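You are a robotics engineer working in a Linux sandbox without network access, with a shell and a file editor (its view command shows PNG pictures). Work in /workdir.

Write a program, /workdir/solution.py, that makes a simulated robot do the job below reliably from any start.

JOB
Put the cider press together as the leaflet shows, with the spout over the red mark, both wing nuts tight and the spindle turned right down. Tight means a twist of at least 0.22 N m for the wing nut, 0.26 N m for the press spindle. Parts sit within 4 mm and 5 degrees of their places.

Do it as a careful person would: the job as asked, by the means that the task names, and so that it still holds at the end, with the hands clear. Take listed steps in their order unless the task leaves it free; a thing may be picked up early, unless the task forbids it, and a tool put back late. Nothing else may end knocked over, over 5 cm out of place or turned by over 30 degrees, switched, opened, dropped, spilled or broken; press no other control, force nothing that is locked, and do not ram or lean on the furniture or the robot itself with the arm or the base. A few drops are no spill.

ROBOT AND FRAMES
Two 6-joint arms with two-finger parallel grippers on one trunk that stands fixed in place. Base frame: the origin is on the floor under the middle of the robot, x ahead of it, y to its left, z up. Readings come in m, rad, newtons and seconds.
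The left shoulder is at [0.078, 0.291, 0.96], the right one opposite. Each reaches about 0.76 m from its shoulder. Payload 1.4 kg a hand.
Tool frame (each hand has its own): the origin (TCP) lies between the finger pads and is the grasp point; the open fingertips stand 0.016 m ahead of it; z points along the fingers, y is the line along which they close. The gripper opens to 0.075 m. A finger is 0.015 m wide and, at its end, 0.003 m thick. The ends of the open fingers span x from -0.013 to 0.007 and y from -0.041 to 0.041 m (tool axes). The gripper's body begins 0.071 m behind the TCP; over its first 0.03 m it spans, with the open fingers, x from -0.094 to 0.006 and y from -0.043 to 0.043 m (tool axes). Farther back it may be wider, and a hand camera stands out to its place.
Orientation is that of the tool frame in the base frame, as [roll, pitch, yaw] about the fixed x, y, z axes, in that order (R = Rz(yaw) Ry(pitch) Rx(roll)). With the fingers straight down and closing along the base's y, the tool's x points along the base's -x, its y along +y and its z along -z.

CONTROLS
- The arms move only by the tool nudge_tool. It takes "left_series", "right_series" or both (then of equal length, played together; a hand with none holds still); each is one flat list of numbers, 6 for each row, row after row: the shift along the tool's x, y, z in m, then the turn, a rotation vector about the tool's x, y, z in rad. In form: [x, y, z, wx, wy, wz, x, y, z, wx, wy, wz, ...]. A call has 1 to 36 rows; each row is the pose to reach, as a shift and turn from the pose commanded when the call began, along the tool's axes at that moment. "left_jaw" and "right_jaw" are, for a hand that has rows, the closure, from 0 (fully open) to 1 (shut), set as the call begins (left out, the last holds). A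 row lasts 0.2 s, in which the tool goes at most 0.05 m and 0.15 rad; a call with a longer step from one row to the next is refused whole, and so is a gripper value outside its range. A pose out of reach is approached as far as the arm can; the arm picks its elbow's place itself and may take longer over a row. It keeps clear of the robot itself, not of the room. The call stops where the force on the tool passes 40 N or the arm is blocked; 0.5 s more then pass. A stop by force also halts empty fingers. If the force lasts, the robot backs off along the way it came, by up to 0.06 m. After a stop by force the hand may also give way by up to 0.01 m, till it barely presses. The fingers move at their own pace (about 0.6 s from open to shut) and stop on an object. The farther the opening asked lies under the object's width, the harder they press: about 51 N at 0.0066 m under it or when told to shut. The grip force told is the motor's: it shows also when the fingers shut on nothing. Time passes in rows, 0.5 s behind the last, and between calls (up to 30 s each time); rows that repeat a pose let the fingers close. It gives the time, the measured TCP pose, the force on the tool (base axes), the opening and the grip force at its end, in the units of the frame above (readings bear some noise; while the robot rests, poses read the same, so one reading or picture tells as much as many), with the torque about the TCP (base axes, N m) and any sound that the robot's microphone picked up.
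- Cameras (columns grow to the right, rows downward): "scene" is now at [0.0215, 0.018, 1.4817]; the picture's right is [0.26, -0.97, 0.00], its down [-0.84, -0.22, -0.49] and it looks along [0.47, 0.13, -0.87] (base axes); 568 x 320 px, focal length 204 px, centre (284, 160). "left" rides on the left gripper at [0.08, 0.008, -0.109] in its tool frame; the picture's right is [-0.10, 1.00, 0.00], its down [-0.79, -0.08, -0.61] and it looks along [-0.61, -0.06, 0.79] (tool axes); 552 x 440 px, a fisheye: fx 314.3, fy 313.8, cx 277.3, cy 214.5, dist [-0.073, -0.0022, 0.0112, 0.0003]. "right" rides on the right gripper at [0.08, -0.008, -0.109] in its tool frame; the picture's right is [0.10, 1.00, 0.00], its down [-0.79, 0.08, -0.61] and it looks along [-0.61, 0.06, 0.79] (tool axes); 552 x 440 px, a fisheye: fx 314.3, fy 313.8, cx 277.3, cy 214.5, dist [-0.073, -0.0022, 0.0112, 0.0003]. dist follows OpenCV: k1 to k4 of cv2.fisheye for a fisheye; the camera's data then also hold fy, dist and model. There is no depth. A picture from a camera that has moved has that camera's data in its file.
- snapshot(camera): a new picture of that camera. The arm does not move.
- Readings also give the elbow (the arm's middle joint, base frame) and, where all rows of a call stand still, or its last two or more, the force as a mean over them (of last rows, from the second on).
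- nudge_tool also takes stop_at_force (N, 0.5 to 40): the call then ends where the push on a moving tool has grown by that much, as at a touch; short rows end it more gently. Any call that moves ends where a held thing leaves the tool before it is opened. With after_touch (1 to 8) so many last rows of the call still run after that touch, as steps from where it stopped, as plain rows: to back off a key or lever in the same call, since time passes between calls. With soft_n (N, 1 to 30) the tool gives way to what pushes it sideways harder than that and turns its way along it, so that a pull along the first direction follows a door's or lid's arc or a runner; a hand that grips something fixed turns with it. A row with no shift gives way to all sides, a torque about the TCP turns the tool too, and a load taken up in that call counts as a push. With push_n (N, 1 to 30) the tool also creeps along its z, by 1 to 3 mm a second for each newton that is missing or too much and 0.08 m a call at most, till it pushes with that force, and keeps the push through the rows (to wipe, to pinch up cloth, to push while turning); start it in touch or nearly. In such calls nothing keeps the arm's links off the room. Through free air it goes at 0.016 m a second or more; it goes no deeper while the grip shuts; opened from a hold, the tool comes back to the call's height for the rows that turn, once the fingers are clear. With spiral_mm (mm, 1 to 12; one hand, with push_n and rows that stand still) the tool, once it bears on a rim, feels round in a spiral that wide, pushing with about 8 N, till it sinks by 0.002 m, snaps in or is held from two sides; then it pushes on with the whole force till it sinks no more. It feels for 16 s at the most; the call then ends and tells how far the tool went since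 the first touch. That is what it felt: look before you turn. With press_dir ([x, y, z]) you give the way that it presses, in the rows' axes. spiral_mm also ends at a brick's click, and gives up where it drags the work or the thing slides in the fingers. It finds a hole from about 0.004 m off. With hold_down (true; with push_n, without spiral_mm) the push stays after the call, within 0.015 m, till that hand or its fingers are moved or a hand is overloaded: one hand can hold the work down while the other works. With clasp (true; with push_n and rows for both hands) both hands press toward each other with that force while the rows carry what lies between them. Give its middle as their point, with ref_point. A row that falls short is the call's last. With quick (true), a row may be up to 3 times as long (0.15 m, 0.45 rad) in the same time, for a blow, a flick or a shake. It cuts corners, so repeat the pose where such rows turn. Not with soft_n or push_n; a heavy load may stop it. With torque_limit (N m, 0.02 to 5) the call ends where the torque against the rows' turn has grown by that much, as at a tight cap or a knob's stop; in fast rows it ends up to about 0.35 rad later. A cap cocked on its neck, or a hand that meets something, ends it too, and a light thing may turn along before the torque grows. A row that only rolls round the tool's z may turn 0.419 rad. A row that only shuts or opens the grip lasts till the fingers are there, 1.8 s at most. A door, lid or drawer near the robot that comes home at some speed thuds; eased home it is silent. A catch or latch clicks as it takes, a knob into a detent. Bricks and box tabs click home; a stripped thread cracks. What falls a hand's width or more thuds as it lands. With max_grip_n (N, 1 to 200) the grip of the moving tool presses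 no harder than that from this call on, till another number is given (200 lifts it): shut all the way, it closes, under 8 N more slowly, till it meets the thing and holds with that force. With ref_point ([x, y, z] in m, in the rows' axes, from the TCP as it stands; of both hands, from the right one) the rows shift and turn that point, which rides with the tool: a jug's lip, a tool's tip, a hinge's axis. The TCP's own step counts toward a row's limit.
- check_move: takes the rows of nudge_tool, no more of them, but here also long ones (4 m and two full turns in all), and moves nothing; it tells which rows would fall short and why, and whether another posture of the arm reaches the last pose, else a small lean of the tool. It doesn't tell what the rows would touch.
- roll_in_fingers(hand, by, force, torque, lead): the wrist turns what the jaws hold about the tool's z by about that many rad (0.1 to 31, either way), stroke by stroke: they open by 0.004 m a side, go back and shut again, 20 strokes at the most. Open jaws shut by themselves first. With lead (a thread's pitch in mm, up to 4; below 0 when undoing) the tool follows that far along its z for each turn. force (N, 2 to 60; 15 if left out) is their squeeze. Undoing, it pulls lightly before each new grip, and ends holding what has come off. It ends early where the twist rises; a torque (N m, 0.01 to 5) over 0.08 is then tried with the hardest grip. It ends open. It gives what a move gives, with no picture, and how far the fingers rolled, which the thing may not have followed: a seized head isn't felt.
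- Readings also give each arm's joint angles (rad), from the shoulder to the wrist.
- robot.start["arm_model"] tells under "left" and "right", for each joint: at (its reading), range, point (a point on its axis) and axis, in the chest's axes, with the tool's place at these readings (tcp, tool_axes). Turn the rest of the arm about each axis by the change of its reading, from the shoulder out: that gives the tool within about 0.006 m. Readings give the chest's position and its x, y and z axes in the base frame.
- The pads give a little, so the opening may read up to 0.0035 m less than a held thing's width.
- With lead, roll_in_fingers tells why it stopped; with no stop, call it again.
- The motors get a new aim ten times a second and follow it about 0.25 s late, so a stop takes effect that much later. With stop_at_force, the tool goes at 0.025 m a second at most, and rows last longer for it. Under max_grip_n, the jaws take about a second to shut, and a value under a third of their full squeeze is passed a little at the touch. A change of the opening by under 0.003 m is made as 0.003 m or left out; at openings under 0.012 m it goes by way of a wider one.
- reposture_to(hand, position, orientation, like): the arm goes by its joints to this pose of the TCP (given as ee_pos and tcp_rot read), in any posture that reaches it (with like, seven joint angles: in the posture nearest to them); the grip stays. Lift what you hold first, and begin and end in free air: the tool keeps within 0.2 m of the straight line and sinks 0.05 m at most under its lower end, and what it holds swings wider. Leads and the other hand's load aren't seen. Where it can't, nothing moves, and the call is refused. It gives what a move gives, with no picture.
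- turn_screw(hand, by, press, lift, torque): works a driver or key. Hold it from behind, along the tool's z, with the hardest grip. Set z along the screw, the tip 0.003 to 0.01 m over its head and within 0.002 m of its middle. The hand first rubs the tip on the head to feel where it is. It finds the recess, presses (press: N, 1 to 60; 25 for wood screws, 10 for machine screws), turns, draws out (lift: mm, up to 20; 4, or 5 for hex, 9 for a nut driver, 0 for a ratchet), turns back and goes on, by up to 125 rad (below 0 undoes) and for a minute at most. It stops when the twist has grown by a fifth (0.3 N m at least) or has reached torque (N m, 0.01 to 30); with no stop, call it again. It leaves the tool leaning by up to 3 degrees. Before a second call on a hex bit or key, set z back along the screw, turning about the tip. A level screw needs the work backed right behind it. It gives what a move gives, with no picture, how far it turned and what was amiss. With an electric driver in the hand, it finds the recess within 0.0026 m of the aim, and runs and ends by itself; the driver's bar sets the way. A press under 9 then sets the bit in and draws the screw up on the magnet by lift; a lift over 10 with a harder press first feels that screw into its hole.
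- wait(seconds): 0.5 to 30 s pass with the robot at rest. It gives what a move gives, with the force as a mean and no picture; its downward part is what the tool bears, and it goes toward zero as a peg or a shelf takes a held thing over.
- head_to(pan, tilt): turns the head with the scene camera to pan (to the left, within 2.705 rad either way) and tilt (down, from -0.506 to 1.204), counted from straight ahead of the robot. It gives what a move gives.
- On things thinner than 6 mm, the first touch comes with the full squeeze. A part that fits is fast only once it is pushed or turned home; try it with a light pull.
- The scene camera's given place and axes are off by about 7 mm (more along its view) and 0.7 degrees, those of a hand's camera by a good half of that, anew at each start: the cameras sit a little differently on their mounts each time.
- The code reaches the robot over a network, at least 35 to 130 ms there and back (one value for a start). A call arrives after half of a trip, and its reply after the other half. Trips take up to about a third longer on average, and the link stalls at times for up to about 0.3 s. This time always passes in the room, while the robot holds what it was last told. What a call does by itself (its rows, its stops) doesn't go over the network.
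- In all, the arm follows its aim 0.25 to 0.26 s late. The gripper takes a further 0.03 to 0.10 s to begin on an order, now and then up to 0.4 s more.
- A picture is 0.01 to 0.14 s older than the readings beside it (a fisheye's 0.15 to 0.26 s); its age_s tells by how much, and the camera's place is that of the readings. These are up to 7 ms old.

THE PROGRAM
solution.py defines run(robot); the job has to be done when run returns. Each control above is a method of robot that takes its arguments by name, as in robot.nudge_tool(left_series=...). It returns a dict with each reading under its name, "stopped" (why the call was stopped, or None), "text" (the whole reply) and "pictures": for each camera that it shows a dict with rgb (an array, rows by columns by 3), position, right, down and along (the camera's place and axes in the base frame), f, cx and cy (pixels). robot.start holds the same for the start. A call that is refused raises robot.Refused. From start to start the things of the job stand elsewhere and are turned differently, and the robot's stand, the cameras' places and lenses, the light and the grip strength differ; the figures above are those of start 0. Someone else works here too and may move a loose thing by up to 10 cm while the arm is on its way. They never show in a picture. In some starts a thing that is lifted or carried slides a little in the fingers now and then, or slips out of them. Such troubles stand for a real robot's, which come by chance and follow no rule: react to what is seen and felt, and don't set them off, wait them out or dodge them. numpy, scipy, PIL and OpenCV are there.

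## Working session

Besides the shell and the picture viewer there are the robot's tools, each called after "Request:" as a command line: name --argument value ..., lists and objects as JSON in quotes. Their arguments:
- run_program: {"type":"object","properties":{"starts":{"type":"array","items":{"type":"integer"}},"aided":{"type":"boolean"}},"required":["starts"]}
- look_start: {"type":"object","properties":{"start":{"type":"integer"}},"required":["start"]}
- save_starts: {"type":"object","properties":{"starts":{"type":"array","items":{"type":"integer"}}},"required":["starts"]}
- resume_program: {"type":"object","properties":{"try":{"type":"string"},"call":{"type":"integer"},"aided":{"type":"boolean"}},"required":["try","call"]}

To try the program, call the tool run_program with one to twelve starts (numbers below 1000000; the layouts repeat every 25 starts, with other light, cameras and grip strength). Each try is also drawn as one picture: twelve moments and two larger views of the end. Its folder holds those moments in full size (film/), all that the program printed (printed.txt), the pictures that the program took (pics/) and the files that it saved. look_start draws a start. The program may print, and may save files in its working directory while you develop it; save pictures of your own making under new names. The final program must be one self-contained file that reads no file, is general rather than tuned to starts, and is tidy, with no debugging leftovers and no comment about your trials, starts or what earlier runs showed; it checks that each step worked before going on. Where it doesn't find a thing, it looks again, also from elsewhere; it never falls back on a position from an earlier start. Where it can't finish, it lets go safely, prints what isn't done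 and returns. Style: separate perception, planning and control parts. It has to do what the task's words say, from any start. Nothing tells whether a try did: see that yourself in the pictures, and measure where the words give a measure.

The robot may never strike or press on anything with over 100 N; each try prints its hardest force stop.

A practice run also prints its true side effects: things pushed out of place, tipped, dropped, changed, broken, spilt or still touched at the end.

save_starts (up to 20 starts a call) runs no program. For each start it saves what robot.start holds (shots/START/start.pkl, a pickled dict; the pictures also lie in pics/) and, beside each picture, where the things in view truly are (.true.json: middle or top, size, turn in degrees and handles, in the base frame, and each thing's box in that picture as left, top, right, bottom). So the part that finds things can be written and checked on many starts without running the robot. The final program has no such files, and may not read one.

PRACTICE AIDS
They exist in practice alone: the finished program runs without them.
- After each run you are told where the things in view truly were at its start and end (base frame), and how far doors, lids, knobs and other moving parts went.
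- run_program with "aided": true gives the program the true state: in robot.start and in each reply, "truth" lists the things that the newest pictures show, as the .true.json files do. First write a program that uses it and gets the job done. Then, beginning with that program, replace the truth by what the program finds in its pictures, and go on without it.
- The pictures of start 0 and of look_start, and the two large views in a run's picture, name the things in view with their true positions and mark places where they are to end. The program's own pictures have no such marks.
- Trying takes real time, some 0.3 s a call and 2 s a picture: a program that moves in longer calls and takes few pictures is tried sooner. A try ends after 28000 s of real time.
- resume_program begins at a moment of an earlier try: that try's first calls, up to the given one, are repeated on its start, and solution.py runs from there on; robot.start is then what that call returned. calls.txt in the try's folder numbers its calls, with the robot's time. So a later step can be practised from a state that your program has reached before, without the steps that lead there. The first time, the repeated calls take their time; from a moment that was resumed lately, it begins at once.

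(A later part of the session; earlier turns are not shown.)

```bash
cd /workdir && ls && wc -l src/* && cat build.sh par.sh
```

```text
__pycache__
build.sh
cache
dev
old
par.sh
pics
runs
shots
solution.py
src
start0
tools_list.py
view
   223 src/00_geometry.py
   342 src/10_models.py
   590 src/20_perception.py
   475 src/30_planning.py
   130 src/40_control.py
   415 src/50_job.py
  2175 total
#!/bin/bash
# ./build.sh [extra files appended]  -> solution.py
cd /workdir; cat src/[0-9]*.py "$@" > solution.py; python3 -m py_compile solution.py
#!/bin/bash
# runs a dev script twice (arg 0 and 1) in parallel
export OMP_NUM_THREADS=1 OPENBLAS_NUM_THREADS=1; cd /workdir
timeout 570 python3 $1 0 "${@:2}" > /tmp/a0 2>&1 & timeout 570 python3 $1 1 "${@:2}" > /tmp/a1 2>&1; wait; cat /tmp/a0 /tmp/a1
```

```bash
cd /workdir && cat src/50_job.py
```

```text
# ======================================================================== the job

NEAR_HANDS = np.array([(0.43, -0.03), (0.3, 0.48)])     # the middle and the half axes of the area that is searched first
CREEP = 2.2 * DEG       # the block is laid this far clockwise, as it creeps the other way under the pad
STRAIGHTENED = dict(board=["basket"], block=["basket", "board"], beam=["block"], spindle=["block"])     # before which step


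class Assembly:
    """The steps of the job, each checked by the cameras before the next begins."""

    SNUG, TIGHT = 0.17, 0.4         # the twists, in N m, at which quick and slow strokes end

    def __init__(self, robot):
        self.robot, self.world = robot, World()
        self.hands = {side: Hand(robot, self.world, side) for side in self.world.arms}
        self.finder, self.planner = Finder(self.world), Planner(self.world)
        self.busy, self.grasp = "left", None

    # ---- getting about and looking

    def go(self, hand, T, opening=None):
        q, margin = hand.arm.joints(T)
        if margin < 0:
            raise Trouble(f"a pose is out of the {hand.side} arm's reach")
        route = Route(self.planner, hand.side, q, hand.opening if opening is None else opening)
        path = route.find()
        hand.travel(path, min(2.5 * route.berth, 0.025 if route.load else 0.04), opening)

    def park(self, hand):
        T = hand.arm.overhead(0.22, 0.5 * hand.arm.sign, 1.06)
        if gap(hand.tool, T)[0] > 0.05:
            self.go(hand, T, OPEN)

    def use(self, side):
        """The hand of that side, with the other one out of its way."""
        for hand in self.hands.values():
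            if hand.side != side:
                self.park(hand)
        self.busy = side
        return self.hands[side]

    def picture(self, hand):
        picture = hand.look()
        picture.leave_out(gripper_shape(hand.opening), self.world.mounts[hand.side], 0.0015)
        return picture

    def look(self, hand, *expected, picture=None):
        """Learns from a picture, and makes sure that the things are about where they are expected."""
        self.world.observe(hand.side, picture or self.picture(hand), expected)
        for body in expected:
            if body.support is not None and body.support < World.AGREES:
                raise Trouble(f"the {body.kind} isn't where it should be", body)

    # ---- finding the things

    def get_ready(self):
        """Takes both hands out of the head camera's view, and finds the tall things with it."""
        for hand in self.hands.values():
            x, y, z = hand.tool[:3, 3]
            hand.travel(np.linspace(hand.joints, hand.arm.joints(hand.arm.overhead(x, y, max(z, 1.04)))[0], 20), opening=OPEN)
        for hand in self.hands.values():
            first = hand.look()
            self.park(hand)
            hand.learn_mount([first, hand.look()])
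        for pan, tilt in ((0.15, 1.0), (0.0, 0.9), (0.35, 1.15), (-0.15, 1.1)):
            self.robot.head_to(pan=pan, tilt=tilt)
            self.robot.wait(seconds=0.5)
            self.finder.search("scene", Picture(self.robot.snapshot(camera="scene")["pictures"]["scene"]))
            if self.world["frame"].pose is not None and self.world["leaflet"].pose is not None:
                return
        raise Trouble("the frame and the leaflet aren't both to be seen")

    def survey(self, around, reach, first=()):
        """Looks from one place after another, first with the hands named, until each thing is found from two places."""
        spots = grid(WORKPLACE, 0.03, TABLE + 0.015).reshape(-1, 3)
        hope, taken = 0.01 + np.exp(-norm((spots[:, :2] - around[:2]) / reach) ** 4), []
        for count in range(24):
            unsure = [body for body in self.world.bodies if not body.sure]
            if count >= len(first) and not unsure:
                return
            sides = first[count:count + 1] or list(self.hands)
            aims = {body: (not body.sure) + 0.05 * bool(first[count:]) for body in self.world.known()[:-1]}
            if first[count:] and first[count] not in first[:count]:
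                aims[self.world["frame"]] = 10
            X = np.vstack([spots] + [apply(body.pose, body.shape.marks) for body in aims])
            weights = np.concatenate([hope / hope.sum() * sum(body.pose is None for body in unsure)]
                                     + [np.full(len(body.shape.marks), aim / len(body.shape.marks)) for body, aim in aims.items()])
            worth, side, T = max(self.planner.viewpoint(side, self.hands[side].field, X, weights * (1 + 0.4 * (side == self.busy)),
                                                        taken, 1.0 if first[count:] else 0.88) for side in sides)
            if T is None:
                break
            hand = self.use(side)
            self.go(hand, T, OPEN)
            picture = self.picture(hand)
            self.finder.search(side, picture)
            taken.append(picture.pose[:3, 3])
            hope *= 1 - 0.9 * self.planner.sight(hand.field, picture.pose[None], spots, hidden=True)[0]
        raise Trouble("not found: " + ", ".join(body.kind for body in self.world.bodies if not body.sure))

    # ---- taking and placing

    def reach_for(self, hand, body, grasp, approach):
        """Takes the open hand to the body; approach(share) is its pose with that share of the way in still to go."""
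        self.go(hand, approach(1), grasp.opening)
        self.world.shake(body, resting(0.001, 0.02))
        self.look(hand, body)
        if self.planner.rate(hand.side, approach(np.array([0, 0.5]))[None], grasp.opening, [body], 0.3)[0] == np.inf:
            raise Trouble(f"the {body.kind} calls for another grasp")
        self.grasp = grasp
        hand.glide(approach(0.5))
        hand.glide(approach(0), 0.008, 0.002)
        self.look(hand, body)
        if gap(hand.tool, approach(0))[0] > 0.0015:
            hand.glide(approach(0), tolerance=0.0015)

    def pinch(self, hand, body, grasp, play=0.0035):
        hand.grip(0)
        if abs(hand.opening - grasp.width + 0.001) > play:
            raise Trouble(f"the fingers didn't get the {body.kind}", body)

    def pick(self, hand, body, grasp):
        rise = seats(self.world, body)[1] + HOVER if body.fitted else LIFT
        self.reach_for(hand, body, grasp, lambda share: body.pose @ grasp.pose @ shift(z=-BACK * share))
        self.pinch(hand, body, grasp)
        self.world.take(body, hand.side, grasp)
        hand.glide(shift(z=rise) @ hand.tool, 0.008)
        self.look(hand, body)

    def haul(self, body, haul):
        """Takes the body a short way as it lies, along with what lies on it."""
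        hand, grasp, parts = self.use(haul.side), haul.grasp, self.world.parts()
        self.reach_for(hand, body, grasp, lambda share: shift(z=LIFT * share) @ body.pose @ grasp.pose)
        self.pinch(hand, body, grasp, 0.0035 + 0.15 * grasp.width)
        before = hand.tool
        hand.follow(np.vstack([between(A, B, np.arange(1, 5) / 4) for A, B in itertools.pairwise(haul.way @ before)]), 0.01)
        moved = hand.tool @ inv(before)
        moved = upright(*apply(moved, body.level_axes[:3, 3])[:2], body.level_axes[2, 3], yaw_of(moved)) @ inv(body.level_axes)
        hand.release(grasp.opening)
        hand.back_off(LIFT * EZ)
        self.grasp = None
        riders = [other for other in parts if body.fitted and other.fitted and other.kind in STACK[STACK.index(body.kind) + 1:]]
        for other in [body] + riders:
            self.world.lay(other, moved @ other.pose, resting(0.002, 0.05))
        self.look(hand, body)

    def bring(self, hand, body, goal, tolerance):
        hand.glide(goal @ inv(body.pose), 0.005, tolerance, body.pose[:3, 3])

    def line_up(self, hand, body, goal, height, aside=np.zeros(3)):
        """Holds the body that far above its goal, until a picture shows that it is lined up."""
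        for _ in range(5):
            self.bring(hand, body, pose(p=aside + height * EZ) @ goal(), 0.001)
            self.look(hand, body)
            if norm((self.world.place_of(body) - goal())[:2, 3] - aside[:2]) < 0.0009:
                break

    def enters(self, hand, body, goal, entry, aside):
        """Lowers the body a little into its way in, a board also past the other one, and tells whether it went."""
        start = pose(p=aside + max(entry - (0.0095 if body.kind == "board" else 0.006), 0) * EZ) @ goal()
        hand.slide(start @ inv(body.pose), 0.003)
        self.world.slide(body, 0.0005, 0.02)
        self.look(hand, body)
        ends = apply(self.world.place_of(body), body.shape.bulk) - apply(start, body.shape.bulk)
        return ends[:, 2].max() < 0.0035

    def seat(self, hand, body):
        """Brings the held body into the press. Tells whether the hand can reach its seat as it holds it."""
        frame = self.world["frame"]
        for attempt in range(4):
            poses, entry = seats(self.world, body)
            index = self.planner.best_place(body, self.grasp, poses, entry + HOVER)
            if index is None:
                return False

            def goal():
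                return seats(self.world, body)[0][index] @ turn(EZ, -CREEP * (body.kind == "block"))

            self.go(hand, shift(z=entry + HOVER) @ goal() @ inv(body.pose))
            self.world.slide(body, 0.0005, 0.015)
            self.look(hand, body, frame)
            aside = 0.0008 * bool(attempt) * apply(turn(EZ, 2.1 * attempt), EX)
            self.line_up(hand, body, goal, entry + 0.003, aside)
            if entry < 0.004 or self.enters(hand, body, goal, entry, aside):
                break
            hand.glide(shift(z=HOVER) @ hand.tool, 0.005)
            self.world.jostle(0.001)
            self.look(hand, body, frame)
        else:
            return False
        if body.kind in ("pan", "basket", "board"):
            self.line_up(hand, body, goal, 0.002)
        hand.slide(shift(z=-0.0025 if body.kind in THREADS else -0.0015) @ goal() @ inv(body.pose), 0.005)
        rest = goal()
        if body.kind in THREADS:
            run = self.planner.runs(hand.side, body, held_as(body, self.grasp), plumb(self.world.place_of(body)), np.pi)[0][0]
            if run > STEP:
                rest = rest @ screwed(body.kind, self.twist(hand, body, run, 0.025, self.SNUG, 0.002)[0])
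        self.let_go(hand, body, rest, frame)
        return True

    def set_aside(self, hand, body, spot=None):
        """Lays the held body on the table, at the given spot if the hand gets it there."""
        if spot is None or self.planner.best_place(body, self.grasp, spot[None], LIFT) is None:
            spots = self.planner.free_spots(body, 300)
            index = self.planner.best_place(body, self.grasp, spots, LIFT)
            if index is None:
                raise Trouble(f"no place to put the {body.kind} down")
            spot = spots[index]
        self.go(hand, shift(z=LIFT) @ spot @ inv(body.pose))
        self.look(hand, body)
        hand.glide(shift(z=0.004) @ spot @ inv(body.pose), 0.008)
        hand.slide(shift(z=-0.0015) @ spot @ inv(body.pose), 0.005)
        self.let_go(hand, body, spot)

    def let_go(self, hand, body, rest, base=None):
        """Opens the fingers, draws them back, and looks whether the body has come to rest as it should or lies askew."""
        world, left = self.world, self.world.place_of(body)
        world.put(body, left)
        hand.release(self.grasp.opening)
        hand.back_off(-BACK * hand.tool[:3, 2])
        world.jostle(0.0007 if base else 0.0)
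        picture = self.picture(hand)
        if base and body.kind in THREADS:
            self.find_on_thread(hand, picture, body, rest, np.zeros(1))
        else:
            world.lay(body, shift(*(left - rest)[:2, 3]) @ rest, resting(0.0015, 0.03, 0.0005, 0.005), base)
        world.doubt(hand.side, picture, body, [0.003, 0.003, 0.003, 0.1, 0.1, 0.05])
        for other in world.parts() if base else ():
            if other.fitted and other.kind in STACK:
                world.doubt(hand.side, picture, other, resting(0.002, 0.002 / other.shape.radius))
        body.fitted, self.grasp = base is not None, None
        self.look(hand, body, *([base] if base else []), picture=picture)

    def strays(self, body, distance):
        """Whether the body lies farther than that from its seat, or too high, tilted or turned."""
        miss = to_twist(inv(nearest_seat(self.world, body)) @ body.pose)
        return norm(miss[:2]) > distance or miss[2] > 0.002 or norm(miss[3:5]) > 0.06 or abs(miss[5]) > 0.058

    def sits(self, body):
        """Whether the body was seen in its seat."""
        return body.fitted and body.support is not None and not self.strays(body, 0.0022)

    def carry(self, body):
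        """One move of the body: into the press if it can be had so, or else to a spot from which it can."""
        move = self.planner.transfer(body)
        if move is None:
            haul = None if body.fitted else self.planner.haul(body)
            if haul is None:
                raise Trouble(f"no hand gets at the {body.kind}")
            return self.haul(body, haul)
        hand = self.use(move.side)
        self.pick(hand, body, move.grasp)
        if not (move.final and self.seat(hand, body)):
            self.set_aside(hand, body, None if move.final else move.goal)

    # ---- screws

    def twist(self, hand, body, angle, speed, limit, push=0.0):
        """Turns the pinched screw clockwise. Returns by how much, and whether the twist reached the limit."""
        axis, before = plumb(self.world.place_of(body)), hand.tool
        share = np.linspace(0, 1, 25)[1:]
        way = shift(z=-push * np.minimum(8 * share, 1)) @ axis @ screwed(body.kind, share * angle) @ inv(axis) @ before
        stopped = hand.follow(way, speed, torque_limit=limit)
        return angle / 2 + wrap(-yaw_of(hand.tool @ inv(before)) - angle / 2), "torque grew" in (stopped or "")

    def find_on_thread(self, hand, picture, body, likely, turns):
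        """Starts a screw from its likely pose, or from another height and one of these turns if that fits better."""
        heights = np.arange(likely[2, 3], TABLE + THREADS[body.kind].home - 0.002, -0.003)
        poses = [upright(*likely[:2, 3], z, yaw_of(likely) + angle) for z in heights for angle in turns]
        self.world.choose(hand.side, picture, body, poses or [likely], resting(0.0006, 0.1, 0.0012, 0.005), self.world["frame"])

    def see_screw(self, hand, body):
        """Looks at a screw on its thread; if it isn't turned as expected, tries all the ways it could be."""
        picture = self.picture(hand)
        self.world.observe(hand.side, picture, [self.world["frame"]])
        if body.support is not None and body.support < World.AGREES + 0.1:
            self.find_on_thread(hand, picture, body, nearest_seat(self.world, body), np.arange(10) * np.pi / 10)
            self.look(hand, body, picture=picture)

    def stroke(self, body, most, speed, limit, push):
        """Pinches the screw, turns it as far as the arm or the limit lets, and lets go."""
        side, grasp, run = self.planner.stroke(body, most, self.busy)
        hand = self.use(side)
        self.go(hand, shift(z=CLEAR) @ plumb(body.pose) @ grasp.pose, grasp.opening)
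        self.see_screw(hand, body)
        self.grasp = grasp
        hand.glide(plumb(body.pose) @ grasp.pose, 0.008, 0.0012)
        self.pinch(hand, body, grasp)
        turned, firm = self.twist(hand, body, run - 0.03, speed, limit, push)
        held = abs(hand.opening - grasp.width + 0.001) < 0.0035
        hand.grip(grasp.opening)
        hand.back_off(CLEAR * EZ)
        self.grasp = None
        after = plumb(body.pose) @ screwed(body.kind, turned)
        after[:2, 3] = nearest_seat(self.world, body)[:2, 3]
        self.world.put(body, after, resting(0.0004, 0.06 if held else 0.3, 0.0008, 0.004), self.world["frame"])
        self.world.jostle(0.00005)
        return turned, firm and held

    def screw_down(self, body):
        """Turns the screw till it is home and holds against the full twist. Tells whether it does."""
        thread, total, snug = THREADS[body.kind], 0.0, False
        most = 2 * np.pi * (3 + (body.pose[2, 3] - TABLE - thread.home) / thread.pitch)
        for _ in range(80):
            if snug:
                turned, firm = self.stroke(body, 0.9, 0.008, self.TIGHT, 0.0)
            else:
                turned, firm = self.stroke(body, 3.4, 0.035, self.SNUG, 0.0025 if total < 7 else 0.0005)
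            total += turned
            if snug and firm and body.pose[2, 3] - TABLE < thread.home + 0.003:
                return True
            snug = firm
            if total > most and not firm:
                return False
        raise Trouble(f"the {body.kind} doesn't get tight")

    # ---- the whole

    def free_hands(self):
        """Puts down what a hand holds, or else draws the hand away from what it was at."""
        hand = self.hands[self.busy]
        if self.world.load(hand.side):
            self.set_aside(hand, self.world.load(hand.side))
        elif self.grasp:
            hand.grip(self.grasp.opening)
            hand.back_off(-BACK * hand.tool[:3, 2], LIFT * EZ)
        self.grasp = None

    def recover(self):
        """Frees the hands, and finds what is lost."""
        self.free_hands()
        lost = [body for body in self.world.known() if not body.sure]
        if lost:
            around = lost[0].pose[:3, 3]
            for body in lost:
                self.finder.forget(body)
            self.survey(around, 0.13)
        elif not all(body.sure for body in self.world.bodies):
            self.survey(*NEAR_HANDS)

    def keep_at(self, task, body):
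        """Takes the task up again and again, clearing up after each trouble, till it tells that it is done."""
        self.planner.shunned.clear()
        for _ in range(12):
            try:
                self.recover()
                if task(body):
                    return
            except Trouble as trouble:
                print(f"Trying again: {trouble}.")
                self.planner.shunned.append(self.hands[self.busy].tool)
                for lost in trouble.lost:
                    lost.sure = False
        raise Trouble(f"the {body.kind} didn't get into its place")

    def fit(self, body):
        """Brings the part into its seat, and tightens a screw. One that has missed its thread is put on anew."""
        if not self.sits(body):
            self.carry(body)
        if not self.sits(body):
            return False
        if body.kind not in THREADS or self.screw_down(body):
            return True
        self.carry(body)
        return False

    def fetch(self, body):
        """Hauls a later part nearer, if a hand gets at it now."""
        haul = self.planner.haul(body)
        if haul:
            self.haul(body, haul)
        return True

    def straighten(self, body):
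        """Shifts a part of the stack back into its seat, if it has been moved and a hand gets at it."""
        goal = nearest_seat(self.world, body) @ turn(EZ, -0.5 * CREEP * (body.kind == "block"))
        haul = self.planner.nudge(body, goal) if self.strays(body, 0.003) else None
        if haul:
            self.haul(body, haul)
        return haul is None

    def withdraw(self):
        for step in [self.free_hands] + [functools.partial(self.park, hand) for hand in self.hands.values()]:
            try:
                step()
            except Trouble as trouble:
                print(f"While withdrawing: {trouble}.")

    def build(self):
        parts = self.world.parts()
        steps = list(parts)
        try:
            self.get_ready()
            self.survey(*NEAR_HANDS, ["right"] * 3 + ["left"] * 3)
            self.world.table()
            barred = steps[1:]
            while steps:
                barred = [body for body in barred if body is not steps[0] and self.planner.barred(body)]
                for body in barred:
                    self.keep_at(self.fetch, body)
                for body in parts:
                    if body.fitted and body.kind in STRAIGHTENED.get(steps[0].kind, ()):
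                        self.keep_at(self.straighten, body)
                self.keep_at(self.fit, steps[0])
                steps.pop(0)
            print("The press is put together, and both nuts and the spindle are tight.")
        except Trouble as trouble:
            print(f"Giving up: {trouble}. Not done: {', '.join(body.kind for body in steps)}.")
        self.withdraw()


def run(robot):
    Assembly(robot).build()
```

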